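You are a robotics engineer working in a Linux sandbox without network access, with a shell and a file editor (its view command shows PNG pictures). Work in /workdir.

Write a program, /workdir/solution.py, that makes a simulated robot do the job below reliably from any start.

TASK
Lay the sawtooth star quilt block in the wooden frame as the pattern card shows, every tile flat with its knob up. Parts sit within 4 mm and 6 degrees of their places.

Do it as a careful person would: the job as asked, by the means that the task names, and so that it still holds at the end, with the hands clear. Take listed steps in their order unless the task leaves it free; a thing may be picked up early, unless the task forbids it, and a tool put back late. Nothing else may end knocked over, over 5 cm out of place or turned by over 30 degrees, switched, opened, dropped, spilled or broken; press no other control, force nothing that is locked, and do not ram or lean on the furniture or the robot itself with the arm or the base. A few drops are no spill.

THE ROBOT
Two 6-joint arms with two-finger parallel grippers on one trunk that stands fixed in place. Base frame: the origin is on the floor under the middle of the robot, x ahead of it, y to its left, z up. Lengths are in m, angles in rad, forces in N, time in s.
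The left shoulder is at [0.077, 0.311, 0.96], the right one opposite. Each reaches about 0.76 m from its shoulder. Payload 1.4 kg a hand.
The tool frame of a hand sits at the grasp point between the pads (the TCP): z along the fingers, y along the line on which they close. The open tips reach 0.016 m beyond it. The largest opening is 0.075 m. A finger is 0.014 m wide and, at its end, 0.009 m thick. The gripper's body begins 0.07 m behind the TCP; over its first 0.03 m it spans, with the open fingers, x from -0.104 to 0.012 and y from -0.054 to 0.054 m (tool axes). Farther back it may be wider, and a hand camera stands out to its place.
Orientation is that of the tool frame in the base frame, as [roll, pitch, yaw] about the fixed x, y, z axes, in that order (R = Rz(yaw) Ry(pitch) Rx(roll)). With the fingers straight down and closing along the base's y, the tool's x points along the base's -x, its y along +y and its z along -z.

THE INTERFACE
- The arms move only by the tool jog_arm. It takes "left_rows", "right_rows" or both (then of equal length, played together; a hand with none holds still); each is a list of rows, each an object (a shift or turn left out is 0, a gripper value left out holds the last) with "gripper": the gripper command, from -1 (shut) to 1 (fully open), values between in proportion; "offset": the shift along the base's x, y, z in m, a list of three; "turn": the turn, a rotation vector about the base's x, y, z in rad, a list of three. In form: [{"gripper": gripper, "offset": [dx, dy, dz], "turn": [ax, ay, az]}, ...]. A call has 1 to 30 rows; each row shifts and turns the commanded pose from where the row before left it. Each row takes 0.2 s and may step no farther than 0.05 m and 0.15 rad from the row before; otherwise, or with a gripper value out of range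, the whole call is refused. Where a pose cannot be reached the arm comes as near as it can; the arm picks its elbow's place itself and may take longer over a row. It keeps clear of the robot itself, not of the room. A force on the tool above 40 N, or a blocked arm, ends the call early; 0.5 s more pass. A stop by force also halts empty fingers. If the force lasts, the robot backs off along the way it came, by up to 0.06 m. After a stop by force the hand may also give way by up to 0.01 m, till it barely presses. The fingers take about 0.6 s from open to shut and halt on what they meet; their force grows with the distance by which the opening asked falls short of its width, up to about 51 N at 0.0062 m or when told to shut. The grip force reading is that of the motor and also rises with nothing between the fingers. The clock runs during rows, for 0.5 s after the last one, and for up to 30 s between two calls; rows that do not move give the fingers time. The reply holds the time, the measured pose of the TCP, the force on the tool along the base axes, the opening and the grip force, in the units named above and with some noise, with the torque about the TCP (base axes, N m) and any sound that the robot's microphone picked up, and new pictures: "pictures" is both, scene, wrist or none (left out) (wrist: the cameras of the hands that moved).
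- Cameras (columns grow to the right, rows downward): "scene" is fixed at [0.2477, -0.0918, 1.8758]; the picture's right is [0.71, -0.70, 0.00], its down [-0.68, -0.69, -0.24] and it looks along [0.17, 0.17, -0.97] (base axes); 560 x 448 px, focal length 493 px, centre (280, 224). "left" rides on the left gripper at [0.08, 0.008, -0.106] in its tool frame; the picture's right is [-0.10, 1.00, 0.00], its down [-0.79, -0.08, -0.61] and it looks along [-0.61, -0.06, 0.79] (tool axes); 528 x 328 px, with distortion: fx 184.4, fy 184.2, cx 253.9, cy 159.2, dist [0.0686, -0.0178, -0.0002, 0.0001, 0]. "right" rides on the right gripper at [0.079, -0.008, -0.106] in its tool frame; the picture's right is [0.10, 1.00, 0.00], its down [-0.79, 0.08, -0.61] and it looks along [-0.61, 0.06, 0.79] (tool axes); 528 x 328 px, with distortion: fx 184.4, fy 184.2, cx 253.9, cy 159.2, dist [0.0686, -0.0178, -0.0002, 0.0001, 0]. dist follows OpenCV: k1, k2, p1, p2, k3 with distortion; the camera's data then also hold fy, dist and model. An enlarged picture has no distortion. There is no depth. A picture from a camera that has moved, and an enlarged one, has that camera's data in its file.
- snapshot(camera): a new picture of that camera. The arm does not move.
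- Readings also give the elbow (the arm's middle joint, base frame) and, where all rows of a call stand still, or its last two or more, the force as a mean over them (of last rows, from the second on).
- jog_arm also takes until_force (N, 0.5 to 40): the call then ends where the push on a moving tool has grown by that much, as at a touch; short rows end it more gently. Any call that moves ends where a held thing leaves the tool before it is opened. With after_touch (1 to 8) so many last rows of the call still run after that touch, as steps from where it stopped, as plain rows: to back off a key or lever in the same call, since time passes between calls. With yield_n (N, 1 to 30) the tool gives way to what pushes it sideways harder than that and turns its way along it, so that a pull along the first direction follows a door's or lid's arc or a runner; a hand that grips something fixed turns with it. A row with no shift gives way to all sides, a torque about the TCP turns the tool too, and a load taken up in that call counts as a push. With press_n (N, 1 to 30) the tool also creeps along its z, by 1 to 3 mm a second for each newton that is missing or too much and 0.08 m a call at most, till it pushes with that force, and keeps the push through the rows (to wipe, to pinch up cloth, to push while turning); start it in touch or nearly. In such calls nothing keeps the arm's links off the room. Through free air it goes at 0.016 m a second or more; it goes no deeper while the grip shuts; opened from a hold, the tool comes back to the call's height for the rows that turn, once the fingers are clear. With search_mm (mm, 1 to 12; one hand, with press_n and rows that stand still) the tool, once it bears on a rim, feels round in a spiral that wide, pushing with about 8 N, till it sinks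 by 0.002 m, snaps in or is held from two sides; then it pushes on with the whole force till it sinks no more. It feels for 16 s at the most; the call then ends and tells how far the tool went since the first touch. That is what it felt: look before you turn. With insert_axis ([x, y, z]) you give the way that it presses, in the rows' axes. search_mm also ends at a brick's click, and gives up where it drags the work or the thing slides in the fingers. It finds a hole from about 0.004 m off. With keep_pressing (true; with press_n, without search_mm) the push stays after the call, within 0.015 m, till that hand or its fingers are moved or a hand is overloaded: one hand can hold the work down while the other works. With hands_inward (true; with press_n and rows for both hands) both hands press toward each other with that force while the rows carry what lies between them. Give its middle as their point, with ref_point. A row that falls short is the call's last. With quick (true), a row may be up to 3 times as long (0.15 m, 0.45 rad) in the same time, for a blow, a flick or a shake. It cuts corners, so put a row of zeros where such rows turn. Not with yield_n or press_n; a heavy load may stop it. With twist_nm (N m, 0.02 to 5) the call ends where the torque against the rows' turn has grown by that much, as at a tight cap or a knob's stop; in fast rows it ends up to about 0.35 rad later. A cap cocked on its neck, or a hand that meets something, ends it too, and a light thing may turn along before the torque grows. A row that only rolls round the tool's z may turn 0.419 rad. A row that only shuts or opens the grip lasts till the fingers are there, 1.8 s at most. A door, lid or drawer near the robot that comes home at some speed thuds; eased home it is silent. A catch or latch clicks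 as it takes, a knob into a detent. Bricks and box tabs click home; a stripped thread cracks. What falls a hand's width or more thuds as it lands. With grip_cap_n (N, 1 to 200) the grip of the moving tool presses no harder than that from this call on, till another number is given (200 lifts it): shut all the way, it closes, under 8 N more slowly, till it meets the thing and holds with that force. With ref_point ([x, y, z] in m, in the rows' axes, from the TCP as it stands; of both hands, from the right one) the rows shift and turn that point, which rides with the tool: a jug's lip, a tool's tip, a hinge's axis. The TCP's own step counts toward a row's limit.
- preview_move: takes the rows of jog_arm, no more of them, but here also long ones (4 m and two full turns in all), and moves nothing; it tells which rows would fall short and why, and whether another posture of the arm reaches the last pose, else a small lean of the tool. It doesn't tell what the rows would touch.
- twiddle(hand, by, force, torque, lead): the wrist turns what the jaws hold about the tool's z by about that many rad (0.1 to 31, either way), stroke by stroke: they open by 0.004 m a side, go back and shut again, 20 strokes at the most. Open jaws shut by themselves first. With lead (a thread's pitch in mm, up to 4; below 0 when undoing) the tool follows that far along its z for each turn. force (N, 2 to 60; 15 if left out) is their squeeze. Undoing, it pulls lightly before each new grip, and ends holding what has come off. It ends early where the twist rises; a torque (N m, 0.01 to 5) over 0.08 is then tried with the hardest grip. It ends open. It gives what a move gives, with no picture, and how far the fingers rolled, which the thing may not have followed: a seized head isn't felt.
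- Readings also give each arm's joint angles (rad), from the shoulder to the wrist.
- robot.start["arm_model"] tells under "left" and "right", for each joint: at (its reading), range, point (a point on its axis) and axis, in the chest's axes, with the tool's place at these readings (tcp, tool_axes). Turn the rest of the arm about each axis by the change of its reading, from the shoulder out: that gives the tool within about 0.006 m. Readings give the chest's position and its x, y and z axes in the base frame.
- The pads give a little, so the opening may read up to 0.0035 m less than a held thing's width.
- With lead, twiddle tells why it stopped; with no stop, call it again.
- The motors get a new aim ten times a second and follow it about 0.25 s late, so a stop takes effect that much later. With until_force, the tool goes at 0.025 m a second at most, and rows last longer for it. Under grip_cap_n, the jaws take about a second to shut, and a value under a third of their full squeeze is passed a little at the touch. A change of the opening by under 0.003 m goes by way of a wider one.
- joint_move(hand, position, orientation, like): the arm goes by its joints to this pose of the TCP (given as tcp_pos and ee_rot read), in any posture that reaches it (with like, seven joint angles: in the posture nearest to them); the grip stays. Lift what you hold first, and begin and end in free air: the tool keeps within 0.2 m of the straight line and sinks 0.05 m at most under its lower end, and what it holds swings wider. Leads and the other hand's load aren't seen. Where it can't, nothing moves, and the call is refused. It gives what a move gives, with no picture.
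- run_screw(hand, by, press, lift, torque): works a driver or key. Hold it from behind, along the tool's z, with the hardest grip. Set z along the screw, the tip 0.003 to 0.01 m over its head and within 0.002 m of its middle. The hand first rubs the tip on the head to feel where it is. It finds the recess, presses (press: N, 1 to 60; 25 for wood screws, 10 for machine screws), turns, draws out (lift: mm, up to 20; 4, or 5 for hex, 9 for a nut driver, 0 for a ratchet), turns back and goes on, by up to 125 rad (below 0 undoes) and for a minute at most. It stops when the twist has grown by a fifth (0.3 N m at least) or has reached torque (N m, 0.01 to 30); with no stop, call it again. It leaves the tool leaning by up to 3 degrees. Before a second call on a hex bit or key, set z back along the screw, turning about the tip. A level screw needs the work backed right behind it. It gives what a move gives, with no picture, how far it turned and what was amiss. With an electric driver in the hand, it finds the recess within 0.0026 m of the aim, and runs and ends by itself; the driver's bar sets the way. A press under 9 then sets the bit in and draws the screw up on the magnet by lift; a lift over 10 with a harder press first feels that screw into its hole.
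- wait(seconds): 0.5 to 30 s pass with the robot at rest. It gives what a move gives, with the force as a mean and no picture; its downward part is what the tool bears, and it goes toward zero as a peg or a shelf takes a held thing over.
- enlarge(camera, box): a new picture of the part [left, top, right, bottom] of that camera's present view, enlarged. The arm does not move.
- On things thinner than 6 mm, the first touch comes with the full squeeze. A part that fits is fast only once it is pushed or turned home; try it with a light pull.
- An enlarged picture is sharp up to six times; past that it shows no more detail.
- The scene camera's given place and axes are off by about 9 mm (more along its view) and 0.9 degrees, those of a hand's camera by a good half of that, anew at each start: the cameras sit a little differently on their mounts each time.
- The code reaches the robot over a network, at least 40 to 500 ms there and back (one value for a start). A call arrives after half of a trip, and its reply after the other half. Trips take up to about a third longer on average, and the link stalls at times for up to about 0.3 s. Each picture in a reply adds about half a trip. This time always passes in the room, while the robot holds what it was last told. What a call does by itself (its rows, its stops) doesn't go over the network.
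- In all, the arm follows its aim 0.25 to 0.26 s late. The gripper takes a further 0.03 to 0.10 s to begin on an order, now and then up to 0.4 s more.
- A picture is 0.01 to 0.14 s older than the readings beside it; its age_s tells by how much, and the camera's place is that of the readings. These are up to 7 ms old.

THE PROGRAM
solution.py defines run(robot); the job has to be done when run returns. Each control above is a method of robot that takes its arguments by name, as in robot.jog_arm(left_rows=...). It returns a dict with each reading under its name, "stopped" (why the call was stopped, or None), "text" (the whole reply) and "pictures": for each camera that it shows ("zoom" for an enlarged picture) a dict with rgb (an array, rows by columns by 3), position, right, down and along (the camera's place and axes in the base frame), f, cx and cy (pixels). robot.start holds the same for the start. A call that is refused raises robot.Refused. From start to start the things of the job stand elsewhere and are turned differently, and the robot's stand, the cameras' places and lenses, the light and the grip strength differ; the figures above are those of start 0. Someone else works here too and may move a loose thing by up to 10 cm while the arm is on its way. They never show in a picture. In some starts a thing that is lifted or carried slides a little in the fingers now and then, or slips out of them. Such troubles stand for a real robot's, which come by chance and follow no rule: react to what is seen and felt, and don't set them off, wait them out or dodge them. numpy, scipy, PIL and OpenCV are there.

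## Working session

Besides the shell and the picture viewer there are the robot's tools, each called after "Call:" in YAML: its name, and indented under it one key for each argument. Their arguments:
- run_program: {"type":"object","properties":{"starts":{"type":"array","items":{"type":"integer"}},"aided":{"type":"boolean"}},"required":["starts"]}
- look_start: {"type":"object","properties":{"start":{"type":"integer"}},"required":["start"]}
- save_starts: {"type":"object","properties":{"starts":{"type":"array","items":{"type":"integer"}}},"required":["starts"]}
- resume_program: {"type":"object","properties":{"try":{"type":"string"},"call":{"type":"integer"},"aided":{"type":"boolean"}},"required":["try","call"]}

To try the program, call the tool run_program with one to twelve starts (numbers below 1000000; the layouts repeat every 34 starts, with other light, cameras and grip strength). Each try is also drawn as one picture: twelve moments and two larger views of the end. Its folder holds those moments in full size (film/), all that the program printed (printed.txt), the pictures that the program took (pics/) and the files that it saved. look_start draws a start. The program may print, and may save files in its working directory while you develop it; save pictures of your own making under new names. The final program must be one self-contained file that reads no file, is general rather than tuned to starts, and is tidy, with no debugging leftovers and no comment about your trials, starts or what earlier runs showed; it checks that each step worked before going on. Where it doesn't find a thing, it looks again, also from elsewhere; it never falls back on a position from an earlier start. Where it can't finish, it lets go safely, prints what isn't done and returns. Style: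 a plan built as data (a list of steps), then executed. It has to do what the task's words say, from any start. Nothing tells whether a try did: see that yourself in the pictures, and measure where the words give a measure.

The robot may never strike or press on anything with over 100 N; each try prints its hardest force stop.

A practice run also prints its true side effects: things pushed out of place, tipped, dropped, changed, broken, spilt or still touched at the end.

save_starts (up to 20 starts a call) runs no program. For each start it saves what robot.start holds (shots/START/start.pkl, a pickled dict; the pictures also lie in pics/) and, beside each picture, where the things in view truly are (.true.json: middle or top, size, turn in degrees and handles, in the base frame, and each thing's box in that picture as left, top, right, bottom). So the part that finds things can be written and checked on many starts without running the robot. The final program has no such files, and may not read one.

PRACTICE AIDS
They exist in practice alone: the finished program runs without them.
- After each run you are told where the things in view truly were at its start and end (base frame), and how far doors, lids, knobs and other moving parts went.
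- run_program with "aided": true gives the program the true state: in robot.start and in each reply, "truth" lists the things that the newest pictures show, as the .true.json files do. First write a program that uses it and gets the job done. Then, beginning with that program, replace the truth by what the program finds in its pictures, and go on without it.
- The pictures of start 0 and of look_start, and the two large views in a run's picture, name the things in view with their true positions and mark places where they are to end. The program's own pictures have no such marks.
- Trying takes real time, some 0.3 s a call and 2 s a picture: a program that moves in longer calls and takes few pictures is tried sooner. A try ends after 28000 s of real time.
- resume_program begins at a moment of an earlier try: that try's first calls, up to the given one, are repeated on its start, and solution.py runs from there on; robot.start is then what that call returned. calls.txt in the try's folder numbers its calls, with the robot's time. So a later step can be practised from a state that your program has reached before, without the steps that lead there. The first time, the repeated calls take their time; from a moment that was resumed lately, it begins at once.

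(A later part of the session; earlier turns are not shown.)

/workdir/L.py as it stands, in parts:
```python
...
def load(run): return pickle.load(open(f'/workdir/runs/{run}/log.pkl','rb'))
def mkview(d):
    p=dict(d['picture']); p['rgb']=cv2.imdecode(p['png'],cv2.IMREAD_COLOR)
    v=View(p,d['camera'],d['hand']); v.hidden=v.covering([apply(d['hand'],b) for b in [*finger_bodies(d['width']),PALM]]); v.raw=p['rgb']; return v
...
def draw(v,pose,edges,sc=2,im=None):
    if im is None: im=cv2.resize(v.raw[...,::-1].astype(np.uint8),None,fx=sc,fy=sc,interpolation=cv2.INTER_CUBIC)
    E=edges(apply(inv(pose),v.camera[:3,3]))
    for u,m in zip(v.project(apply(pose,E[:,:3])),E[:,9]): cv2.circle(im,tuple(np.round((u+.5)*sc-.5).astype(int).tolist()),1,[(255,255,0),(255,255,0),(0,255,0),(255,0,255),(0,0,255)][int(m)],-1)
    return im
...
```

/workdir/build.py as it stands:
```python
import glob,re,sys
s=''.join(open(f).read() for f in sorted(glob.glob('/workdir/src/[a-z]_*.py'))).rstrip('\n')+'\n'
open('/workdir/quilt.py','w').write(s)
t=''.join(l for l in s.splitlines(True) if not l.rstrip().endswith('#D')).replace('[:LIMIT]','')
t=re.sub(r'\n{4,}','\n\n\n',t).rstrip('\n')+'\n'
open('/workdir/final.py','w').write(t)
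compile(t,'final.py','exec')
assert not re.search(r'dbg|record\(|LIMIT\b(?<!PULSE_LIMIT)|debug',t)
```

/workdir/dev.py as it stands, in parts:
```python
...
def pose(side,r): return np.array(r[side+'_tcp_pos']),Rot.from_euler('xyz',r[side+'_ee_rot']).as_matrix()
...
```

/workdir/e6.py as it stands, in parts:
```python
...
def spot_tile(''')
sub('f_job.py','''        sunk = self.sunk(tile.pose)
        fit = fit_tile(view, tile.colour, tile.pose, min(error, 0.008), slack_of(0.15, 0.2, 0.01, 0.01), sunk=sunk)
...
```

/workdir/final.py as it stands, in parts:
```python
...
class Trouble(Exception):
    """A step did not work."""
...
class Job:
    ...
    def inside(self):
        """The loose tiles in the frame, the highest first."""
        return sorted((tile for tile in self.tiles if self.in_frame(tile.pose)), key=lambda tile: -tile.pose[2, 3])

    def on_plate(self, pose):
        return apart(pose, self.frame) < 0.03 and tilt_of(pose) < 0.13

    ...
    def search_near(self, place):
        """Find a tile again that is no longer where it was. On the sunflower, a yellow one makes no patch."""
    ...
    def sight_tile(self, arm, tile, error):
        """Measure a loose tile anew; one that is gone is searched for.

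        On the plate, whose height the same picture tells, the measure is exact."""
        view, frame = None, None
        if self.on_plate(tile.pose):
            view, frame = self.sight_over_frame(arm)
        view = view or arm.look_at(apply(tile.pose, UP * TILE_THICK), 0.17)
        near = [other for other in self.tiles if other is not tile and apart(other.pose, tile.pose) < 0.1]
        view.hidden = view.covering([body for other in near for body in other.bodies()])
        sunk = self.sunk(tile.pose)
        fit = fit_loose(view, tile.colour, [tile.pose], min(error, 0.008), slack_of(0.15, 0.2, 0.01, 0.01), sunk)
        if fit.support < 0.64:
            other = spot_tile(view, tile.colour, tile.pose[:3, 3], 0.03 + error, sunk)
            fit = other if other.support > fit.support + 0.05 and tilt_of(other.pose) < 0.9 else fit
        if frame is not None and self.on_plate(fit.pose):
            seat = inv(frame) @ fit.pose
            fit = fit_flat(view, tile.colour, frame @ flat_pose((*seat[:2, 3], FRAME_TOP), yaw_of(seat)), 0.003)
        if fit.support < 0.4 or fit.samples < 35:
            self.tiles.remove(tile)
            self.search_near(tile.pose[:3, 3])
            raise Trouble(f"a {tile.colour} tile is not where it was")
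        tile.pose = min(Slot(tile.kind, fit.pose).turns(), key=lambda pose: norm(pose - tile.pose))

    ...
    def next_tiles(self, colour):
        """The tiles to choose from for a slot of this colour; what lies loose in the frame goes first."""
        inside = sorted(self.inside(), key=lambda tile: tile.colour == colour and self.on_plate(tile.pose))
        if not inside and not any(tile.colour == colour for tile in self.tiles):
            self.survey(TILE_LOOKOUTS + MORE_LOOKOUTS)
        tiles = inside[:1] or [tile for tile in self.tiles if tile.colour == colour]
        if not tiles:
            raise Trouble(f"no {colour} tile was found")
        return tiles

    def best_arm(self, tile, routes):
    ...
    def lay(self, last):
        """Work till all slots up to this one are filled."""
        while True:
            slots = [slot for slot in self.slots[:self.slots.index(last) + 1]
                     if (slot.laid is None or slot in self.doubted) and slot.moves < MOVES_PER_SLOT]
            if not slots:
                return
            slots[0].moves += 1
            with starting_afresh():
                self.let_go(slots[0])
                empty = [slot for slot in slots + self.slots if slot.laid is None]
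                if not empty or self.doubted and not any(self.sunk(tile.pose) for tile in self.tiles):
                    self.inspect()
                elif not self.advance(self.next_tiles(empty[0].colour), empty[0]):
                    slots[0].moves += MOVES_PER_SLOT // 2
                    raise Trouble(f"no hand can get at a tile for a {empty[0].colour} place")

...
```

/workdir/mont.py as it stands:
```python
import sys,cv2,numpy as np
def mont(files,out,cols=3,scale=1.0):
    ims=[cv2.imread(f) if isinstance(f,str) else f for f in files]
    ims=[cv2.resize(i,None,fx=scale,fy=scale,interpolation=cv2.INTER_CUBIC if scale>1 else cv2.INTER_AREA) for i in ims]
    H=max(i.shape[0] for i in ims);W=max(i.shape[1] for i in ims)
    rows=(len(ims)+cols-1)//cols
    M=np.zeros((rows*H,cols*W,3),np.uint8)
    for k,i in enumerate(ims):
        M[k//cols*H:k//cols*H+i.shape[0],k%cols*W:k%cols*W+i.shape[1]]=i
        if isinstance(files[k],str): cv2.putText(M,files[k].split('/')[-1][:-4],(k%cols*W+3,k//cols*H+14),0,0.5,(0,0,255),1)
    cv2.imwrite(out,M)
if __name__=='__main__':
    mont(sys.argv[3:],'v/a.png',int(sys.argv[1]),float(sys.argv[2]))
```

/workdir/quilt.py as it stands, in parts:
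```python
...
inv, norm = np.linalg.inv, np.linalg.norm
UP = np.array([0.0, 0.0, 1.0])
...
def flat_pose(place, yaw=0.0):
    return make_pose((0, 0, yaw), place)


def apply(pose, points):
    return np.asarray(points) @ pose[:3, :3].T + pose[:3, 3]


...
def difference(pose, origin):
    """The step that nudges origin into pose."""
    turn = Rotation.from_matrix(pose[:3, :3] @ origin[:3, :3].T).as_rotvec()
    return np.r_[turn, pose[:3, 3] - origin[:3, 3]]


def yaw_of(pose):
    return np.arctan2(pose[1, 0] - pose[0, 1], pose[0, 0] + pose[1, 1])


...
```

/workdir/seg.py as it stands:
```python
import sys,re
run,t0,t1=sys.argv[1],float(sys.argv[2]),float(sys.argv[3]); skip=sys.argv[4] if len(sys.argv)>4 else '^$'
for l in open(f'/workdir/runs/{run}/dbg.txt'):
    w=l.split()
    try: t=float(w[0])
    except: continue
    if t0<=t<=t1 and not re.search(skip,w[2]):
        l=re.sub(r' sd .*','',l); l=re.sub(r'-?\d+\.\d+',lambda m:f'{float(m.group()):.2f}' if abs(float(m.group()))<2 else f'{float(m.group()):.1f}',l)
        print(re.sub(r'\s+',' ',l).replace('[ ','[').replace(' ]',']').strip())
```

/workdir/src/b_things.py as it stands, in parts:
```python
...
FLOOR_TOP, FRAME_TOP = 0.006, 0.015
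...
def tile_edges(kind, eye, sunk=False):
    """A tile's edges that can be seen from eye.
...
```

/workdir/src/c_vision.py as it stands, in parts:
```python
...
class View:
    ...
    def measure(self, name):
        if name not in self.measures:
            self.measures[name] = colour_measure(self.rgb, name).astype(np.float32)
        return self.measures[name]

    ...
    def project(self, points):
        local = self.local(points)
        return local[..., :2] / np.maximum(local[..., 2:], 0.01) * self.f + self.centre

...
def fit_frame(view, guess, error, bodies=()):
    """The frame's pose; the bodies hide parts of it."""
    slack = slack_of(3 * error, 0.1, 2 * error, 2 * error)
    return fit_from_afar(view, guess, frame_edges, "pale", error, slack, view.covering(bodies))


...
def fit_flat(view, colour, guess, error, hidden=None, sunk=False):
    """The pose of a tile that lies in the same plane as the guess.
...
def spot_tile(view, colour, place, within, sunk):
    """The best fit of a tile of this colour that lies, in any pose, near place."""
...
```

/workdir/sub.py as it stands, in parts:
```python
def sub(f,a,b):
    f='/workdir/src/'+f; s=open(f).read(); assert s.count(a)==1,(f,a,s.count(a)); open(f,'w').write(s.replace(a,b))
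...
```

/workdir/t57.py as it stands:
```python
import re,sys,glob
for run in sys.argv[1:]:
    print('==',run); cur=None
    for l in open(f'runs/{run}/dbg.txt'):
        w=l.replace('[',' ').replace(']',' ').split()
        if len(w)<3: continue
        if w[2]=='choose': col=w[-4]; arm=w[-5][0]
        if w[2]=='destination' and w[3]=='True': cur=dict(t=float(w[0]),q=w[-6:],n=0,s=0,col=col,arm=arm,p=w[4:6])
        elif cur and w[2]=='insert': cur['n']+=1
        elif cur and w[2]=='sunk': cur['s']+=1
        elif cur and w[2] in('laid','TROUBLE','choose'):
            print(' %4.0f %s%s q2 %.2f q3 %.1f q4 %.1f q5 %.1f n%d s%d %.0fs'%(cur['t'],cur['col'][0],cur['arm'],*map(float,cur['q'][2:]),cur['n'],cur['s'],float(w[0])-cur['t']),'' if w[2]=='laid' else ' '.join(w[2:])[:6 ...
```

View /workdir/v/a.png

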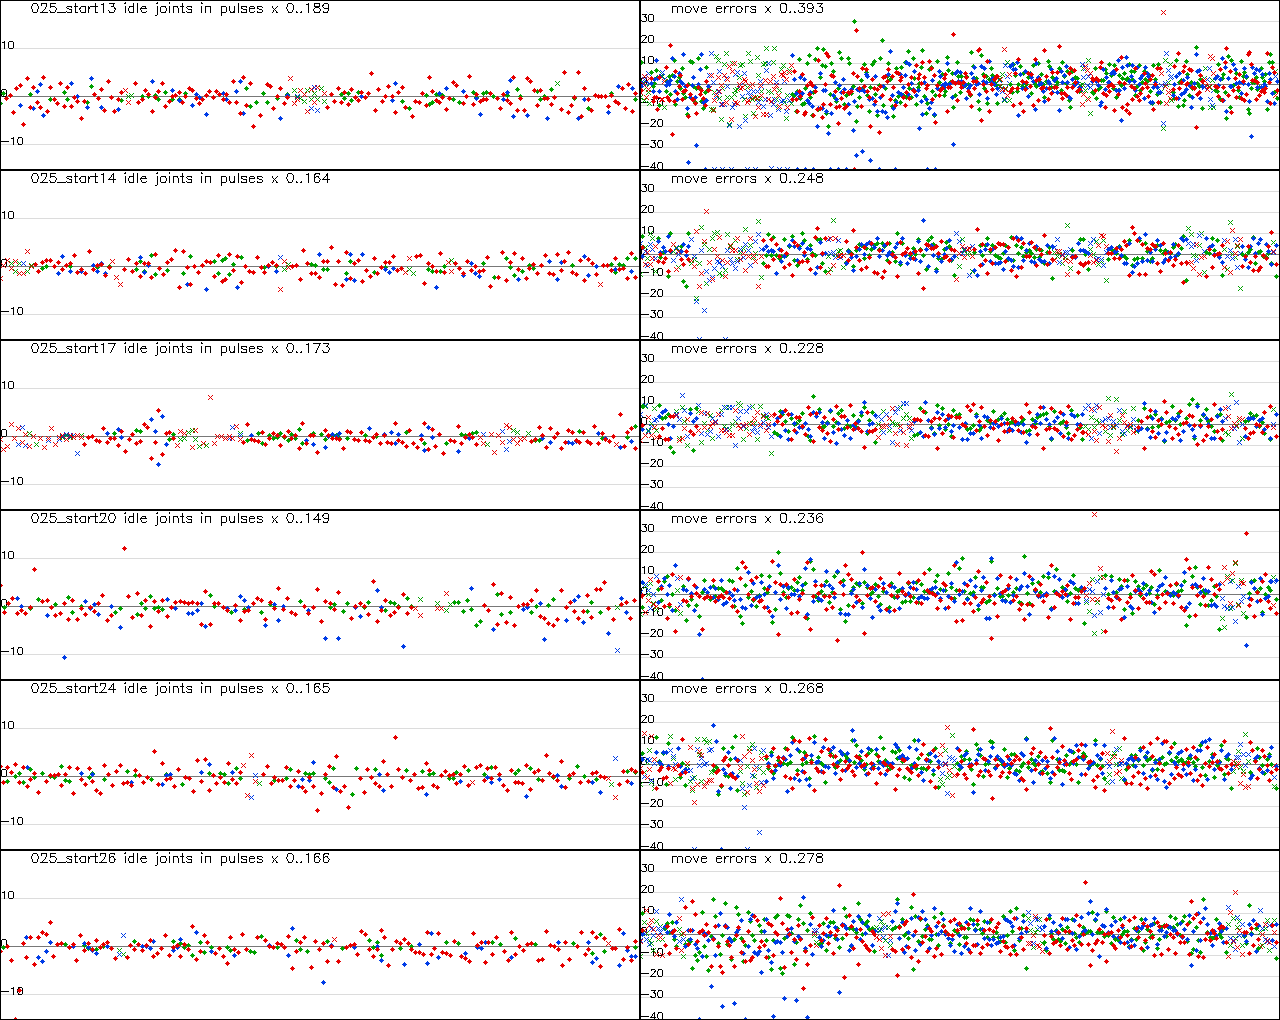

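```bash
cd /workdir && for s in 17 24 26; do echo == $s; grep -B9 -A7 "not where it was\|cannot get at the" runs/025_start$s/dbg.txt | grep -v " frame \|held" | sed 's/  */ /g' | cut -c1-130; done; for s in 13 14 17 20 24 26; do python3 t57.py 025_start$s | awk '{for(i=1;i<=NF;i++){if($i~/^n[0-9]/)n=n" "substr($i,2); if($i~/^s[0-9]/)s=s" "substr($i,2)}} END{print "n"n" | s"s}'; done
```

```text
== 17
 105.5 v31 spot yellow 0.156 141 [ 419.11 -643.28 717.15] 13.043 -119.018
 105.5 v31 spot yellow 0.750 121 [ 447.35 -443.27 748.54] 0.681 7.753
 105.5 v31 spot blue 0.777 118 [ 400.65 -514.87 740.3 ] 1.588 175.730
 105.5 v32 spot green 0.222 133 [ 420.04 -676.6 749.24] 32.197 26.408
 105.5 v33 spot green 0.846 151 [ 595.92 -449.31 745.93] 1.110 33.783
 105.5 v33 choose green [67.75 67.75] 3.033 left green [374.19 232.61 738.28]
 117.5 v34 tile green 0.106 123 [ 156.7 -121.52 1727.96 22.54 33.87 7.01]
 121.6 v36 spot green 0.827 140 [405.39 295.05 741.06] 0.643 -10.946
 121.6 v36 missing [0, 0, 0, 0]
 121.6 v36 TROUBLE a green tile is not where it was
 121.6 v36 choose green [67.75 67.75] 2.728 left green [405.39 295.05 741.06]
 126.3 v37 tile green 0.699 136 [-1.1 -1.92 -5.13 0.15 -2. -1. ]
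 126.3 v37 grasp left 2.743 6.000 [-0.03 0.59 1.94 0.47 0.01 -0.07]
 128.2 v38 tile green 0.731 121 [ 0.94 1.48 2.14 -0.11 0.44 -0.52]
 128.2 v38 pick error False 2.231 [ 7.3 3.48 -3.56] [ 0.38 1.42 -3.48]
 131.4 v39 tile green 0.790 119 [ 3.49 -0.91 1.32 0.55 -0.28 0.51]
 131.4 v39 pick error False 0.482 [ 6.8 -1.63 2.78] [0.76 0.3 0.12]
== 24
 862.0 v213 tile yellow 0.616 119 [-10.53 -6.64 0.6 0.07 -0.6 1.07]
 862.0 v213 plate 0.618 119 [ 9.18 5.53 -0.96 0.13 0.02 -0.13]
 862.0 v213 choose yellow [-32.18 -58.34] 0.374 right yellow [ 467.81 -143.07 763.46]
 875.1 v214 tile yellow 0.604 93 [12.13 -3.69 13.23 -0.46 2.49 1.69]
 875.1 v214 plate 0.386 121 [-7.89 6.44 27.97 1.64 -1. -2.61]
 879.9 v215 missing [0, 0, 1, 0]
 882.7 v216 spot yellow 0.733 129 [ 468.92 -142.82 762.57] 0.430 -179.332
 882.7 v216 TROUBLE a yellow tile is not where it was
 882.7 v216 choose yellow [-32.18 -58.34] 0.072 right yellow [ 468.92 -142.82 762.57]
 887.1 v217 tile yellow 0.578 87 [ 5.44 5.25 -0.44 -1.63 2.37 2.35]
 887.1 v217 plate 0.401 93 [ -5.42 2.87 -13.81 1.6 -0.95 -2.63]
 887.1 v217 grasp right 0.107 0.000 [0.3 0.92 1.26 0.94 0.02 0.84]
 889.8 v218 tile yellow 0.536 76 [-2.59 0.04 6.26 -1.6 0.36 1.32]
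== 26
 176.2 v48 tile yellow 0.694 86 [ 0.28 -6.21 -4.62 0.99 -0.81 -1.48]
 176.2 v48 grasp right 3.339 50.417 [ 0.15 1.22 1.08 -0.04 0.08 1.52]
 178.4 v48 stroke off [ 1.63 -0.75 3.5 ] 1.076
 179.9 v48 stroke off [ 5.07 -0.59 11.7 ] 1.069
 181.4 v48 stroke off [12.12 1.48 18.65] 1.200
 183.2 v49 tile yellow 0.687 86 [ 2.27 1.35 -68.27 9.77 2.02 1.08]
 183.2 v49 SHOVED r 0 673.863 672.637 [ 2.27 1.35 -68.27 -1.14 -0.52 1.08]
 183.2 v49 choose None None 11.593 right yellow [ 715.28 -148.16 738.78]
 189.3 v50 tile yellow 0.716 42 [ 46.39 205.37 1378.15 -27.11 -18.78 -1.52]
 189.3 v50 TROUBLE the right arm cannot get at the yellow tile
 189.3 v50 shove yellow [ 688.17 -166.94 737.26] {} -1 right 2.903
 196.0 v51 tile yellow 0.688 95 [ -45.97 -204.98 -1386.16 26.06 16.56 0.91]
 200.2 v52 tile yellow 0.714 95 [ 4.76 0.61 -0.04 -0.18 0.04 0.28]
 200.2 v52 grasp right 3.012 44.444 [ 0.37 1.36 0.77 0.26 -0.21 -1.35]
 202.3 v52 stroke off [ 1.84 -0.09 4.81] 0.774
 203.8 v52 stroke off [2.28 0.08 1.38] 0.819
 205.6 v52 stroke off [4.48 2.34 3.54] 1.072
n 5 3 4 3 3 3 3 4 3 5 4 3 3 3 3 3 | s 3 1 1 1 1 1 1 1 1 1 1 2 1 1 1 1
n 3 3 4 4 3 4 3 4 3 3 3 3 3 4 3 4 | s 1 1 2 1 1 1 1 1 1 2 1 1 1 1 1 1
n 3 4 3 2 3 4 6 4 3 4 3 3 3 3 3 3 | s 1 1 1 1 1 1 1 1 1 2 1 1 1 1 1 1
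n 3 2 2 3 5 2 0 4 2 3 3 4 3 3 3 2 2 | s 1 1 1 1 1 2 0 1 1 1 1 1 1 2 1 1 1
n 3 4 4 3 3 3 3 3 2 3 3 4 3 4 3 3 3 | s 1 1 1 1 1 1 1 1 0 1 1 1 1 1 1 1 1
n 4 4 3 4 3 4 3 3 3 3 3 3 3 3 3 | s 2 1 1 1 1 1 1 1 1 1 1 1 1 1 1
```

```bash
cd /workdir && python3 seg.py 025_start24 886 925 frame | cut -c1-120; cat > t72.py <<'E'
from L import *
import sys
ims=[];logs={}
for a in sys.argv[1:]:
    run,i=a.split(':'); g=logs.setdefault(run,None) or load(run); logs[run]=g; d=g['views'][int(i)]; v=mkview(d)
    fr=fit_frame(v,d['frame'],0.007).pose
    fit=spot_tile(v,'yellow',apply(fr,UP*FRAME_TOP),0.02,False)
    seat=inv(fr)@fit.pose
    f2=fit_flat(v,'yellow',fr@flat_pose((*seat[:2,3],FRAME_TOP),yaw_of(seat)),0.003)
    print(a,'%.2f %.2f'%(fit.support,f2.support),1000*difference(inv(fr)@f2.pose,seat))
    c=v.project(apply(fit.pose,UP*0.012)); sc=3
    im=draw(v,f2.pose,lambda e:tile_edges('small',e),sc)
    raw=cv2.resize((v.measure('yellow')[...,None]*[255,255,255]).astype(np.uint8),None,fx=sc,fy=sc,interpolation=cv2.INTER_CUBIC)
    for m in (raw,im): ims.append(cv2.getRectSubPix(m,(420,380),tuple((c*sc).tolist())))
mont(ims[0::2]+ims[1::2],'v/a.png',3,1)
E
OMP_NUM_THREADS=1 python3 t72.py 025_start24:{214,217,218}
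```

```text
887.1 v217 tile yellow 0.58 87 [5.4 5.2 -0.44 -1.63 2.4 2.4]
887.1 v217 plate 0.40 93 [-5.4 2.9 -13.8 1.60 -0.95 -2.6]
887.1 v217 grasp right 0.11 0.00 [0.30 0.92 1.26 0.94 0.02 0.84]
889.8 v218 tile yellow 0.54 76 [-2.6 0.04 6.3 -1.60 0.36 1.32]
889.8 v218 plate 0.53 99 [0.05 -1.33 -8.7 1.66 -0.74 -2.4]
889.8 v218 pick error False 3.5 [-3.3 2.0 -8.7] [-1. -0.91 -5.5]
892.2 v219 tile yellow 0.55 75 [-27.0 -40.7 6.7 -0.84 0.41 3.8]
892.2 v219 plate 0.54 93 [27.8 40.0 -7.0 0.88 -0.28 -2.4]
892.2 v219 pick error False 0.97 [6.6 -7.0 -7.7] [0.64 0.86 1.35]
892.2 v219 unsqueezed [-6.5 0. -0.05 0. 0.97 -0.]
894.4 v220 held 0.48 84 [0.17 -0.08 -19.3 0.42 0.02 0.] 0.01
896.2 v220 destination True [436.5 -201.1 753.2] [0.34 0.78 1.57 0.79 -0. -0.68]
896.2 v220 entry [1.02 -0.41] 1.49
901.3 v221 held 0.81 83 [0.02 0. -2.5 0.02 0.03 0.] 0.01
901.3 v221 insert h 25.3 25.2 off [20.5 -67.8 24.0 11.2 4.0 0.] room -9.6
903.0 v222 held 0.78 84 [-0. 0.01 0.75 0.03 -0. 0.] 0.01
903.0 v222 insert h 7.7 7.4 off [2.5 -8.0 3.7 1.20 0.94 0.] room 0.60
906.2 v223 held 0.80 83 [0. 0.01 1.71 0.01 0.07 0.] 0.01
906.2 v223 insert h 3.8 3.5 off [-2.7 1.58 0.89 -0.96 -0.16 0.] room 1.33
907.9 v224 sunk [-6.8 -6.8 -7.4]
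911.0 v224 release [8.4 12.3 -4.6 -1.49 0.35 3.6]
913.9 v225 judge yellow 0.73 88 [-0.68 0.01 17.7 -0.32 -1.72 2.4]
913.9 v225 laid 0.73 [17.9 0.21 -0.61]
913.9 v225 choose blue [71.4 0.] 2.9 right blue [506.5 -317.0 745.4]
918.8 v226 tile blue 0.83 184 [1.56 4.0 5.6 -2.7 2.3 1.93]
918.8 v226 grasp right 2.9 6.0 [-0.02 0.92 1.31 0.80 0.01 -0.16]
920.7 v227 tile blue 0.83 175 [3.8 0.40 -2.1 -0.19 -0.58 -0.94]
920.7 v227 pick error False 3.7 [5.8 3.4 -3.9] [-2.4 0.19 -5.7]
922.3 v228 tile blue 0.76 168 [-4.4 -13.6 -0.49 0.73 -0.59 1.20]
922.3 v228 pick error False 1.01 [-0.81 -23.2 -4.9] [0.64 -0.49 1.45]
922.3 v228 unsqueezed [0.86 -0. -0.07 -0. -0.51 -0.]
025_start24:214 0.62 0.41 [-6.33 10.11 29.59  1.51 -0.89 -2.43]
025_start24:217 0.59 0.43 [ -5.02   1.09 -13.04   1.76  -1.    -2.88]
025_start24:218 0.53 0.52 [ 4.15 -1.19 -6.67  1.66 -0.66 -2.43]
```

View /workdir/v/a.png

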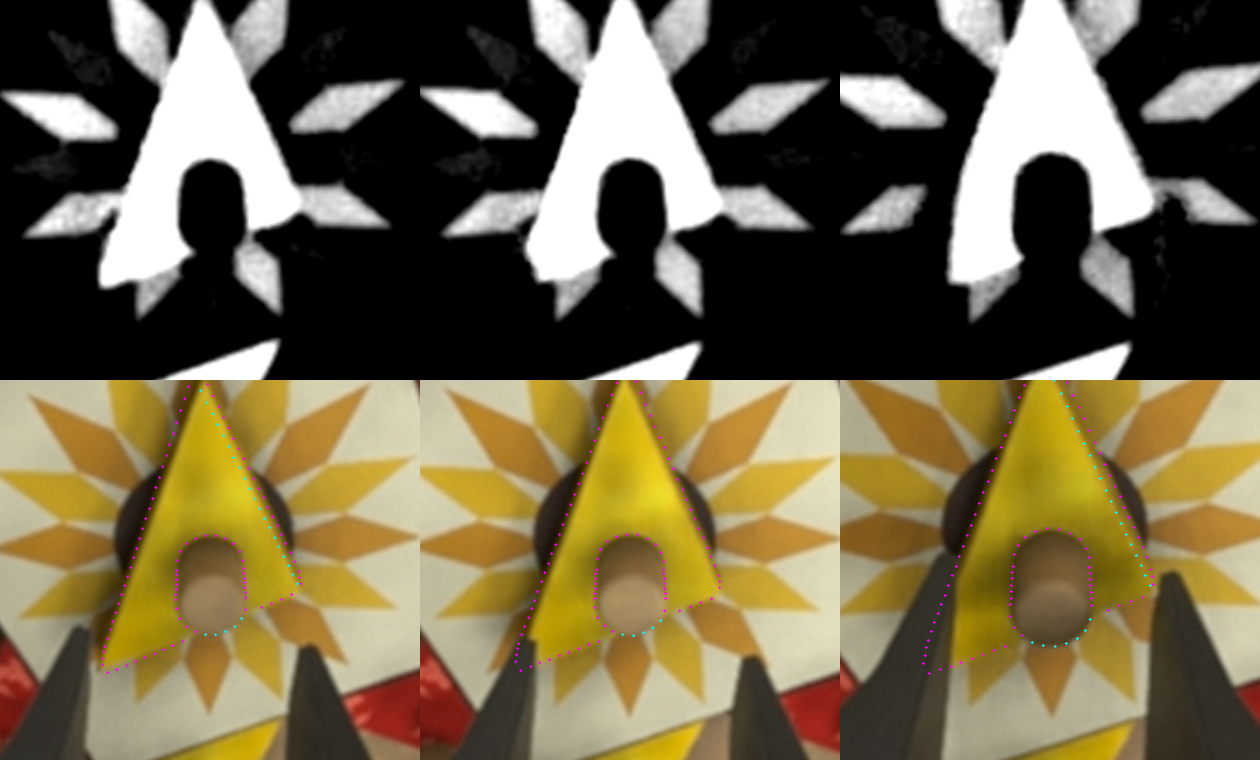

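```bash
cd /workdir && python3 - <<'E'
from sub import *
gone='''        if fit.support < 0.4 or fit.samples < 35:
            self.tiles.remove(tile)
            self.search_near(tile.pose[:3, 3])
            raise Trouble(f"a {tile.colour} tile is not where it was")
'''
sub('f_job.py',gone,'')
sub('f_job.py','''        if frame is not None and self.on_plate(fit.pose):
''',gone+'''        if frame is not None and self.on_plate(fit.pose):
''')
sub('f_job.py','''        tiles = inside[:1] or [tile for tile in self.tiles if tile.colour == colour]
        if not tiles:
            raise Trouble(f"no {colour} tile was found")
        return tiles
''','''        return inside[:1] or [tile for tile in self.tiles if tile.colour == colour]
''')
sub('f_job.py','''raise Trouble(f"no hand can get at a tile for a {empty[0].colour} place")''','''raise Trouble(f"no {empty[0].colour} tile was found that a hand can get at")''')
E
python3 build.py && cp final.py solution.py && python3 -c "import solution"
```

```text
(no output)
```

Call:
run_program:
  starts: [53,59,61,62,64,67]

```text
start 53: the program ran to its end; ended at 1581 s after 1182 calls; force stops 1, the hardest at 40 N; side effects: none; picture: runs/026_start53/film.png
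truly, at the start (base frame, m): quilt block frame middle [0.47, -0.09, 0.755], turned -90.0 degrees; square tile middle [0.669, 0.155, 0.757], turned -69.0 degrees; square tile middle [0.525, -0.36, 0.76], turned -102.0 degrees; square tile middle [0.659, -0.051, 0.758], turned -170.0 degrees; square tile middle [0.625, -0.219, 0.76], turned 160.0 degrees; large triangle tile middle [0.425, 0.191, 0.76], turned -151.0 degrees; large triangle tile middle [0.363, -0.453, 0.752], turned 179.0 degrees; large triangle tile middle [0.558, 0.083, 0.76], turned 19.0 degrees; large triangle tile middle [0.635, -0.34, 0.76], turned -57.0 degrees; small triangle tile middle [0.391, 0.278, 0.751], turned 143.0 degrees; small triangle tile middle [0.469, -0.28, 0.76], turned -115.0 degrees; small triangle tile middle [0.293, 0.237, 0.752], turned -143.0 degrees; small triangle tile middle [0.658, -0.123, 0.757], turned -105.0 degrees; small triangle tile middle [0.305, 0.073, 0.739], turned -114.0 degrees; small triangle tile middle [0.647, 0.303, 0.752], turned -158.0 degrees; small triangle tile middle [0.459, -0.459, 0.756], turned -39.0 degrees
truly, at the end (base frame, m): quilt block frame middle [0.47, -0.09, 0.755], turned -90.0 degrees; square tile middle [0.401, -0.158, 0.766], turned -90.0 degrees; square tile middle [0.538, -0.022, 0.766], turned -90.0 degrees; square tile middle [0.537, -0.158, 0.766], turned 180.0 degrees; square tile middle [0.402, -0.021, 0.766], turned 180.0 degrees; large triangle tile middle [0.47, -0.022, 0.766], turned 180.0 degrees; large triangle tile middle [0.537, -0.09, 0.766], turned 90.0 degrees; large triangle tile middle [0.47, -0.157, 0.766], turned 0.0 degrees; large triangle tile middle [0.403, -0.089, 0.766], turned -90.0 degrees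; small triangle tile middle [0.403, -0.066, 0.766], turned -90.0 degrees; small triangle tile middle [0.493, -0.022, 0.766], turned 179.0 degrees; small triangle tile middle [0.446, -0.157, 0.766], turned 0.0 degrees; small triangle tile middle [0.536, -0.114, 0.766], turned 90.0 degrees; small triangle tile middle [0.305, 0.073, 0.739], turned -114.0 degrees; small triangle tile middle [0.446, -0.023, 0.766], turned -180.0 degrees; small triangle tile middle [0.537, -0.067, 0.766], turned 90.0 degrees
Trying again: a green tile is not where it was.
Trying again: a green tile is not where it was.
Trying again: the right arm was stopped: stopped in row 3 (right hand): the arm was blocked; the commanded pose is now the measured one.
Trying again: the right arm was stopped: stopped in row 7 (right hand): the arm was blocked (hand on something outside); the commanded pose is now the measured one.
Trying again: a green tile is not where it was.
Trying again: a green tile is not where it was.
Trying again: the left arm was stopped: stopped in row 4 (left hand): the arm was blocked; the commanded pose is now the measured one.
Trying again: no red tile was found that a hand can get at.
Trying again: no red tile was found that a hand can get at.
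Not laid: red small.

start 59: the program ran to its end; ended at 1204 s after 919 calls; force stops 0; side effects: none; picture: runs/026_start59/film.png
truly, at the start (base frame, m): quilt block frame middle [0.47, -0.04, 0.755], turned -90.0 degrees; square tile middle [0.659, 0.036, 0.758], turned 64.0 degrees; square tile middle [0.531, -0.279, 0.76], turned 101.0 degrees; square tile middle [0.392, 0.135, 0.76], turned 6.0 degrees; square tile middle [0.559, -0.206, 0.76], turned 168.0 degrees; large triangle tile middle [0.316, 0.102, 0.757], turned 98.0 degrees; large triangle tile middle [0.318, -0.395, 0.755], turned 98.0 degrees; large triangle tile middle [0.729, 0.218, 0.752], turned -107.0 degrees; large triangle tile middle [0.643, -0.13, 0.76], turned 177.0 degrees; small triangle tile middle [0.437, 0.358, 0.752], turned 119.0 degrees; small triangle tile middle [0.689, -0.227, 0.752], turned -141.0 degrees; small triangle tile middle [0.539, 0.171, 0.76], turned -88.0 degrees; small triangle tile middle [0.403, -0.293, 0.76], turned 167.0 degrees; small triangle tile middle [0.329, -0.225, 0.76], turned 130.0 degrees; small triangle tile middle [0.353, 0.342, 0.752], turned 3.0 degrees; small triangle tile middle [0.633, -0.342, 0.76], turned 78.0 degrees
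truly, at the end (base frame, m): quilt block frame middle [0.47, -0.04, 0.755], turned -90.0 degrees; square tile middle [0.538, -0.108, 0.766], turned 0.0 degrees; square tile middle [0.538, 0.028, 0.766], turned 180.0 degrees; square tile middle [0.402, 0.028, 0.766], turned 0.0 degrees; square tile middle [0.402, -0.108, 0.766], turned -180.0 degrees; large triangle tile middle [0.537, -0.04, 0.766], turned 89.0 degrees; large triangle tile middle [0.47, 0.028, 0.766], turned 179.0 degrees; large triangle tile middle [0.471, -0.108, 0.766], turned 0.0 degrees; large triangle tile middle [0.402, -0.041, 0.766], turned -90.0 degrees; small triangle tile middle [0.403, -0.016, 0.766], turned -89.0 degrees; small triangle tile middle [0.447, -0.108, 0.766], turned -1.0 degrees; small triangle tile middle [0.494, 0.027, 0.766], turned -180.0 degrees; small triangle tile middle [0.537, -0.063, 0.766], turned 89.0 degrees; small triangle tile middle [0.537, -0.016, 0.766], turned 88.0 degrees; small triangle tile middle [0.403, -0.064, 0.766], turned -90.0 degrees; small triangle tile middle [0.446, 0.028, 0.766], turned 179.0 degrees
Trying again: a green tile is not where it was.
Trying again: the blue tile has slid in the fingers.
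The block is laid.

start 61: the program ran to its end; ended at 1080 s after 884 calls; force stops 0; side effects: none; picture: runs/026_start61/film.png
truly, at the start (base frame, m): quilt block frame middle [0.366, -0.04, 0.755], turned -91.0 degrees; square tile middle [0.536, 0.119, 0.76], turned 161.0 degrees; square tile middle [0.435, -0.292, 0.76], turned -46.0 degrees; square tile middle [0.522, 0.318, 0.756], turned 86.0 degrees; square tile middle [0.611, -0.168, 0.752], turned -124.0 degrees; large triangle tile middle [0.267, 0.236, 0.76], turned -148.0 degrees; large triangle tile middle [0.295, -0.312, 0.76], turned 75.0 degrees; large triangle tile middle [0.613, 0.178, 0.752], turned -92.0 degrees; large triangle tile middle [0.58, -0.063, 0.754], turned -140.0 degrees; small triangle tile middle [0.354, 0.348, 0.752], turned 109.0 degrees; small triangle tile middle [0.605, -0.24, 0.752], turned 180.0 degrees; small triangle tile middle [0.449, 0.163, 0.76], turned -16.0 degrees; small triangle tile middle [0.242, -0.212, 0.76], turned 173.0 degrees; small triangle tile middle [0.38, -0.405, 0.757], turned -29.0 degrees; small triangle tile middle [0.248, 0.154, 0.76], turned 73.0 degrees; small triangle tile middle [0.495, -0.387, 0.759], turned -166.0 degrees
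truly, at the end (base frame, m): quilt block frame middle [0.366, -0.04, 0.755], turned -91.0 degrees; square tile middle [0.297, -0.107, 0.766], turned 90.0 degrees; square tile middle [0.435, 0.028, 0.766], turned -1.0 degrees; square tile middle [0.299, 0.029, 0.766], turned 89.0 degrees; square tile middle [0.433, -0.109, 0.766], turned -91.0 degrees; large triangle tile middle [0.367, 0.027, 0.766], turned 180.0 degrees; large triangle tile middle [0.433, -0.041, 0.766], turned 90.0 degrees; large triangle tile middle [0.299, -0.04, 0.766], turned -90.0 degrees; large triangle tile middle [0.365, -0.108, 0.766], turned 0.0 degrees; small triangle tile middle [0.3, -0.015, 0.766], turned -91.0 degrees; small triangle tile middle [0.341, -0.106, 0.766], turned 0.0 degrees; small triangle tile middle [0.39, 0.027, 0.766], turned 179.0 degrees; small triangle tile middle [0.433, -0.064, 0.766], turned 89.0 degrees; small triangle tile middle [0.434, -0.017, 0.766], turned 89.0 degrees; small triangle tile middle [0.389, -0.107, 0.766], turned -2.0 degrees; small triangle tile middle [0.343, 0.027, 0.766], turned -179.0 degrees
The block is laid.

start 62: the program ran to its end; ended at 1263 s after 913 calls; force stops 0; side effects: none; picture: runs/026_start62/film.png
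truly, at the start (base frame, m): quilt block frame middle [0.42, -0.14, 0.755], turned -90.0 degrees; square tile middle [0.325, 0.025, 0.76], turned -82.0 degrees; square tile middle [0.529, -0.386, 0.76], turned 96.0 degrees; square tile middle [0.537, 0.236, 0.752], turned -65.0 degrees; square tile middle [0.406, -0.307, 0.76], turned -51.0 degrees; large triangle tile middle [0.613, 0.092, 0.757], turned 91.0 degrees; large triangle tile middle [0.329, -0.415, 0.76], turned -96.0 degrees; large triangle tile middle [0.617, 0.0, 0.758], turned 10.0 degrees; large triangle tile middle [0.683, -0.449, 0.752], turned 9.0 degrees; small triangle tile middle [0.251, 0.052, 0.751], turned -116.0 degrees; small triangle tile middle [0.649, -0.222, 0.752], turned -34.0 degrees; small triangle tile middle [0.586, -0.135, 0.76], turned 127.0 degrees; small triangle tile middle [0.671, -0.356, 0.752], turned 3.0 degrees; small triangle tile middle [0.306, -0.315, 0.76], turned 139.0 degrees; small triangle tile middle [0.324, 0.248, 0.752], turned -35.0 degrees; small triangle tile middle [0.546, -0.465, 0.76], turned -125.0 degrees
truly, at the end (base frame, m): quilt block frame middle [0.42, -0.14, 0.755], turned -90.0 degrees; square tile middle [0.352, -0.072, 0.766], turned -90.0 degrees; square tile middle [0.352, -0.207, 0.766], turned 90.0 degrees; square tile middle [0.488, -0.208, 0.766], turned -90.0 degrees; square tile middle [0.488, -0.072, 0.766], turned 0.0 degrees; large triangle tile middle [0.42, -0.072, 0.766], turned 180.0 degrees; large triangle tile middle [0.488, -0.139, 0.766], turned 89.0 degrees; large triangle tile middle [0.42, -0.207, 0.766], turned 0.0 degrees; large triangle tile middle [0.353, -0.14, 0.766], turned -90.0 degrees; small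 triangle tile middle [0.397, -0.206, 0.766], turned 0.0 degrees; small triangle tile middle [0.352, -0.116, 0.766], turned -89.0 degrees; small triangle tile middle [0.488, -0.163, 0.766], turned 90.0 degrees; small triangle tile middle [0.444, -0.073, 0.766], turned -180.0 degrees; small triangle tile middle [0.488, -0.116, 0.766], turned 89.0 degrees; small triangle tile middle [0.444, -0.208, 0.766], turned 0.0 degrees; small triangle tile middle [0.396, -0.073, 0.766], turned -180.0 degrees
Trying again: the yellow tile has slid in the fingers.
Trying again: the right arm cannot get at the yellow tile.
Trying again: the yellow tile has slid in the fingers.
Trying again: a yellow tile is not where it was.
Trying again: a yellow tile is not where it was.
The block is laid.

start 64: the program ran to its end; ended at 1001 s after 822 calls; force stops 0; side effects: none; picture: runs/026_start64/film.png
truly, at the start (base frame, m): quilt block frame middle [0.47, -0.09, 0.755], turned -90.0 degrees; square tile middle [0.449, 0.151, 0.76], turned 149.0 degrees; square tile middle [0.635, -0.122, 0.76], turned 86.0 degrees; square tile middle [0.433, 0.26, 0.758], turned 153.0 degrees; square tile middle [0.382, -0.356, 0.76], turned -84.0 degrees; large triangle tile middle [0.555, 0.262, 0.757], turned -5.0 degrees; large triangle tile middle [0.329, -0.438, 0.759], turned 34.0 degrees; large triangle tile middle [0.633, -0.004, 0.76], turned -73.0 degrees; large triangle tile middle [0.684, -0.186, 0.754], turned 6.0 degrees; small triangle tile middle [0.351, 0.144, 0.76], turned 46.0 degrees; small triangle tile middle [0.46, -0.262, 0.76], turned 10.0 degrees; small triangle tile middle [0.688, 0.088, 0.752], turned 124.0 degrees; small triangle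 tile middle [0.528, -0.274, 0.76], turned 158.0 degrees; small triangle tile middle [0.57, -0.438, 0.76], turned 60.0 degrees; small triangle tile middle [0.608, 0.144, 0.76], turned -86.0 degrees; small triangle tile middle [0.443, -0.464, 0.752], turned -166.0 degrees
truly, at the end (base frame, m): quilt block frame middle [0.47, -0.09, 0.755], turned -90.0 degrees; square tile middle [0.402, -0.158, 0.766], turned 90.0 degrees; square tile middle [0.538, -0.158, 0.766], turned 90.0 degrees; square tile middle [0.402, -0.022, 0.766], turned 90.0 degrees; square tile middle [0.538, -0.022, 0.766], turned 0.0 degrees; large triangle tile middle [0.469, -0.022, 0.766], turned -180.0 degrees; large triangle tile middle [0.537, -0.09, 0.766], turned 89.0 degrees; large triangle tile middle [0.403, -0.09, 0.766], turned -90.0 degrees; large triangle tile middle [0.471, -0.157, 0.766], turned 1.0 degrees; small triangle tile middle [0.403, -0.066, 0.766], turned -91.0 degrees; small triangle tile middle [0.537, -0.114, 0.766], turned 90.0 degrees; small triangle tile middle [0.446, -0.157, 0.766], turned 0.0 degrees; small triangle tile middle [0.494, -0.023, 0.766], turned -180.0 degrees; small triangle tile middle [0.446, -0.023, 0.766], turned 180.0 degrees; small triangle tile middle [0.403, -0.113, 0.766], turned -89.0 degrees; small triangle tile middle [0.537, -0.066, 0.766], turned 88.0 degrees
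The block is laid.

start 67: the program ran to its end; ended at 1298 s after 864 calls; force stops 0; side effects: none; picture: runs/026_start67/film.png
truly, at the start (base frame, m): quilt block frame middle [0.42, -0.04, 0.755], turned -90.0 degrees; square tile middle [0.589, 0.092, 0.76], turned -166.0 degrees; square tile middle [0.514, -0.306, 0.76], turned -56.0 degrees; square tile middle [0.606, 0.225, 0.759], turned 58.0 degrees; square tile middle [0.312, -0.414, 0.752], turned 42.0 degrees; large triangle tile middle [0.292, 0.197, 0.76], turned -16.0 degrees; large triangle tile middle [0.29, -0.315, 0.76], turned 153.0 degrees; large triangle tile middle [0.628, -0.171, 0.754], turned 22.0 degrees; large triangle tile middle [0.635, -0.301, 0.754], turned -29.0 degrees; small triangle tile middle [0.325, 0.305, 0.76], turned 173.0 degrees; small triangle tile middle [0.461, -0.423, 0.752], turned -149.0 degrees; small triangle tile middle [0.576, -0.027, 0.76], turned 73.0 degrees; small triangle tile middle [0.606, -0.391, 0.758], turned -95.0 degrees; small triangle tile middle [0.266, -0.188, 0.757], turned -170.0 degrees; small triangle tile middle [0.396, 0.268, 0.76], turned 162.0 degrees; small triangle tile middle [0.436, -0.217, 0.76], turned 116.0 degrees
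truly, at the end (base frame, m): quilt block frame middle [0.42, -0.04, 0.755], turned -90.0 degrees; square tile middle [0.352, -0.107, 0.766], turned 180.0 degrees; square tile middle [0.488, 0.028, 0.766], turned -1.0 degrees; square tile middle [0.488, -0.109, 0.766], turned 0.0 degrees; square tile middle [0.352, 0.027, 0.766], turned 90.0 degrees; large triangle tile middle [0.419, 0.028, 0.766], turned -180.0 degrees; large triangle tile middle [0.488, -0.04, 0.766], turned 90.0 degrees; large triangle tile middle [0.421, -0.108, 0.766], turned 0.0 degrees; large triangle tile middle [0.352, -0.04, 0.766], turned -90.0 degrees; small triangle tile middle [0.444, 0.027, 0.766], turned 179.0 degrees; small triangle tile middle [0.487, -0.064, 0.766], turned 91.0 degrees; small triangle tile middle [0.353, -0.017, 0.766], turned -90.0 degrees; small triangle tile middle [0.396, -0.107, 0.766], turned 0.0 degrees; small triangle tile middle [0.353, -0.063, 0.766], turned -90.0 degrees; small triangle tile middle [0.396, 0.027, 0.766], turned 180.0 degrees; small triangle tile middle [0.487, -0.016, 0.766], turned 89.0 degrees
The block is laid.
```

```bash
cd /workdir; cp solution.py fallback_026.py; ls runs/026_start53 runs/026_start53/film; ls runs/026_start53/pics | wc -l; ls shots | head -50 | tr '\n' ' '; grep -n "blocked\|passed its" runs/026_start53/calls.txt | cut -c1-200; head -5 runs/026_start53/calls.txt | cut -c1-200
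```

```text
runs/026_start53:
calls.txt
film
film.png
pics
printed.txt
solution.py

runs/026_start53/film:
00_0s.png
01_54s.png
02_106s.png
03_154s.png
04_242s.png
05_372s.png
06_574s.png
07_753s.png
08_926s.png
09_1083s.png
10_1335s.png
11_1581s.png
768
0 1 10 11 12 13 14 15 16 17 18 19 2 20 21 22 23 24 25 26 27 28 29 3 30 31 32 33 4 5 6 7 8 9 1 0.8 s joint_move
2 3.2 s jog_arm
3 4.1 s joint_move
4 5.0 s joint_move
5 7.6 s jog_arm
```

View /workdir/runs/026_start53/film.png

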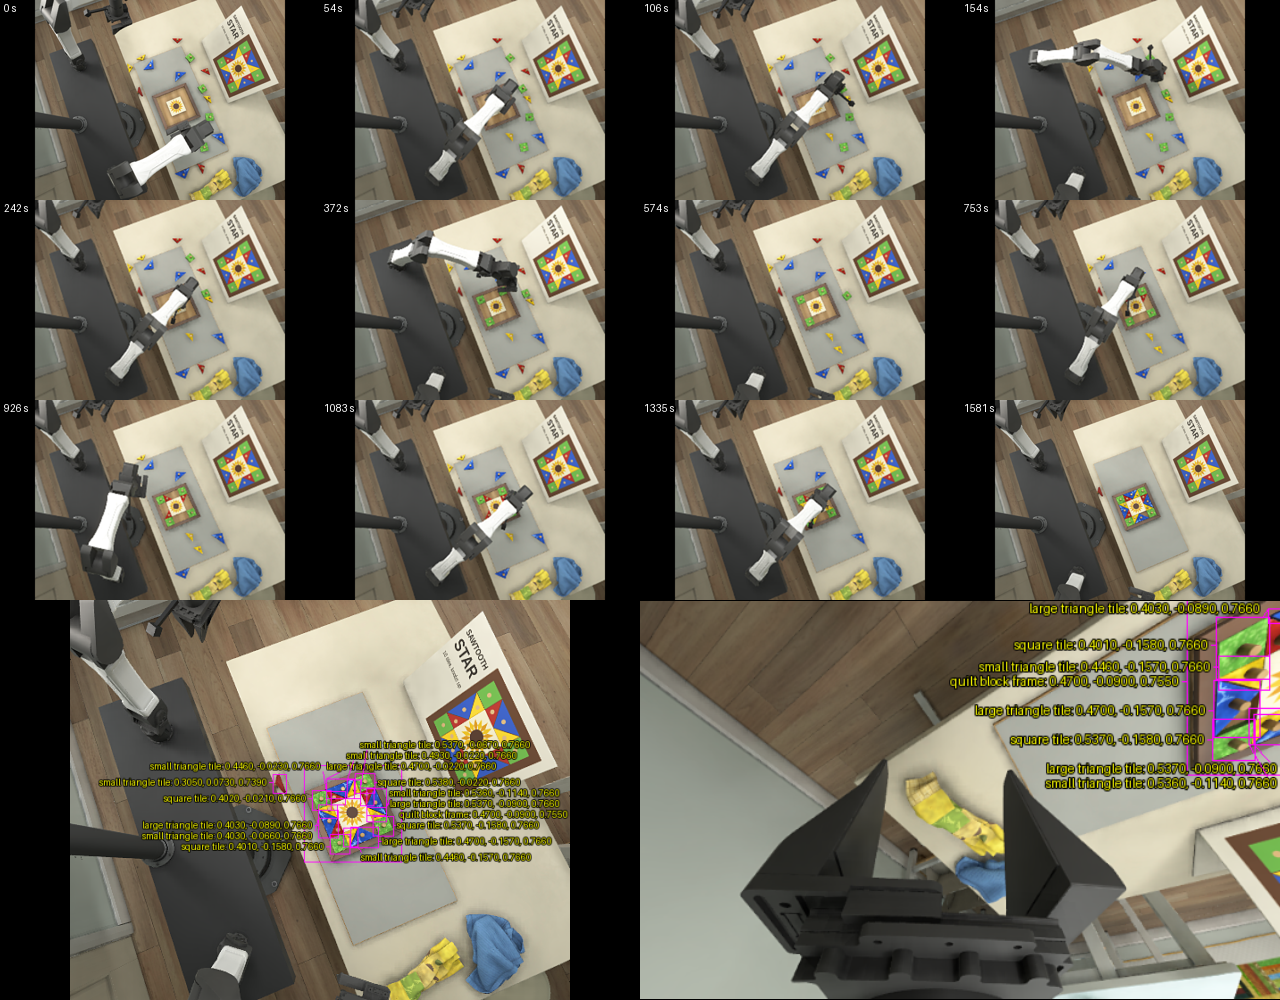

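```bash
cd /workdir && python3 - <<'E'
import json,cv2,numpy as np,glob
print(glob.glob('shots/19/pics/*'))
t=json.load(open('shots/19/pics/000_scene.true.json'))
for x in (t if isinstance(t,list) else t.get('things',t)):
    if abs(x.get('middle',[0])[0]-0.305)<0.01: print(x)
ims=[]
for f in ('00_0s','01_54s','06_574s','11_1581s'):
    im=cv2.imread(f'runs/026_start53/film/{f}.png'); print(im.shape)
    s=im.shape[1]/500
    ims.append(cv2.resize(cv2.getRectSubPix(im,(int(70*s),int(70*s)),(210*s,183*s)),(320,320),interpolation=cv2.INTER_CUBIC))
cv2.imwrite('v/a.png',np.hstack(ims))
E
ls runs/026_start53/pics | head -4; cat runs/026_start53/pics/$(ls runs/026_start53/pics | grep json | sed -n 10p) | head -c 700
```

```text
['shots/19/pics/000_scene.png', 'shots/19/pics/000_left.json', 'shots/19/pics/000_left.png', 'shots/19/pics/000_scene.json', 'shots/19/pics/000_scene.true.json', 'shots/19/pics/000_right.true.json', 'shots/19/pics/000_right.png', 'shots/19/pics/000_left.true.json', 'shots/19/pics/000_right.json']
(400, 640, 3)
(400, 640, 3)
(400, 640, 3)
(400, 640, 3)
000_left.json
000_left.png
000_right.json
000_right.png
{"position": [0.2639, -0.1296, 1.0278], "right": [-0.5796, 0.8144, -0.03], "down": [0.4223, 0.3316, 0.8436], "along": [0.6969, 0.4764, -0.5361], "f": 191.9, "cx": 255.5, "cy": 159.5, "age_s": 0.035}
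```

View /workdir/v/a.png

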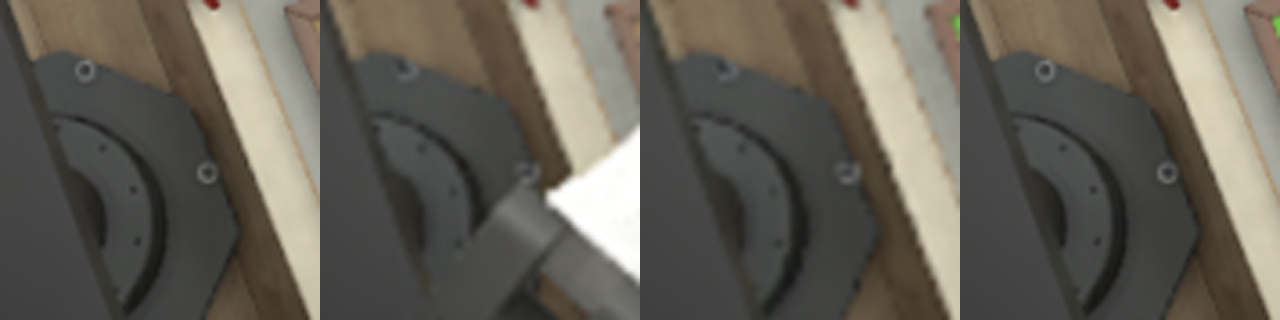

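```bash
cd /workdir && cat > t73.py <<'E'
# best pictures of a place in a run: t73.py RUN x y z size [n]
import json,cv2,numpy as np,glob,sys
run=sys.argv[1]; P=np.array([float(a) for a in sys.argv[2:5]]); size=float(sys.argv[5]); n=int(sys.argv[6]) if len(sys.argv)>6 else 8
R=[]
for f in sorted(glob.glob(f'runs/{run}/pics/*zoom*.json')):
    c=json.load(open(f)); d=P-c['position']; z=d@c['along']
    if z<0.02: continue
    u=np.array([d@c['right'],d@c['down']])/z*c['f']+[c['cx'],c['cy']]
    if 20<u[0]<508 and 20<u[1]<308: R.append((c['f']/z,f,u,c['position']))
R.sort(key=lambda r:-r[0]); ims=[]; used=[]
for s,f,u,p in R:
    if any(np.linalg.norm(np.array(p)-q)<0.04 for q in used): continue
    used.append(np.array(p)); im=cv2.imread(f[:-4]+'png'); w=int(size*s)
    im=cv2.resize(cv2.getRectSubPix(im,(w,w),tuple(u.tolist())),(320,320),interpolation=cv2.INTER_CUBIC)
    cv2.putText(im,f.split('/')[-1][:4]+' %.2f %.2f %.2f'%tuple(p),(3,14),0,0.5,(255,0,0),1); ims.append(im)
    if len(ims)==n: break
while len(ims)%4: ims.append(ims[0]*0)
cv2.imwrite('v/a.png',np.vstack([np.hstack(ims[i:i+4]) for i in range(0,len(ims),4)]))
E
python3 t73.py 026_start53 0.305 0.073 0.745 0.14; python3 -c "
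import json
t=json.load(open('shots/19/pics/000_scene.true.json'))
print([x for x in (t if isinstance(t,list) else t['things']) if '0.305' in str(x)])"
```

```text
[{'name': 'small triangle tile', 'centre': [0.305, 0.073, 0.739], 'size': [0.044, 0.044, 0.024], 'yaw': -114.0, 'tilt': 115, 'foot_top_z': [0.706, 0.772]}]
```

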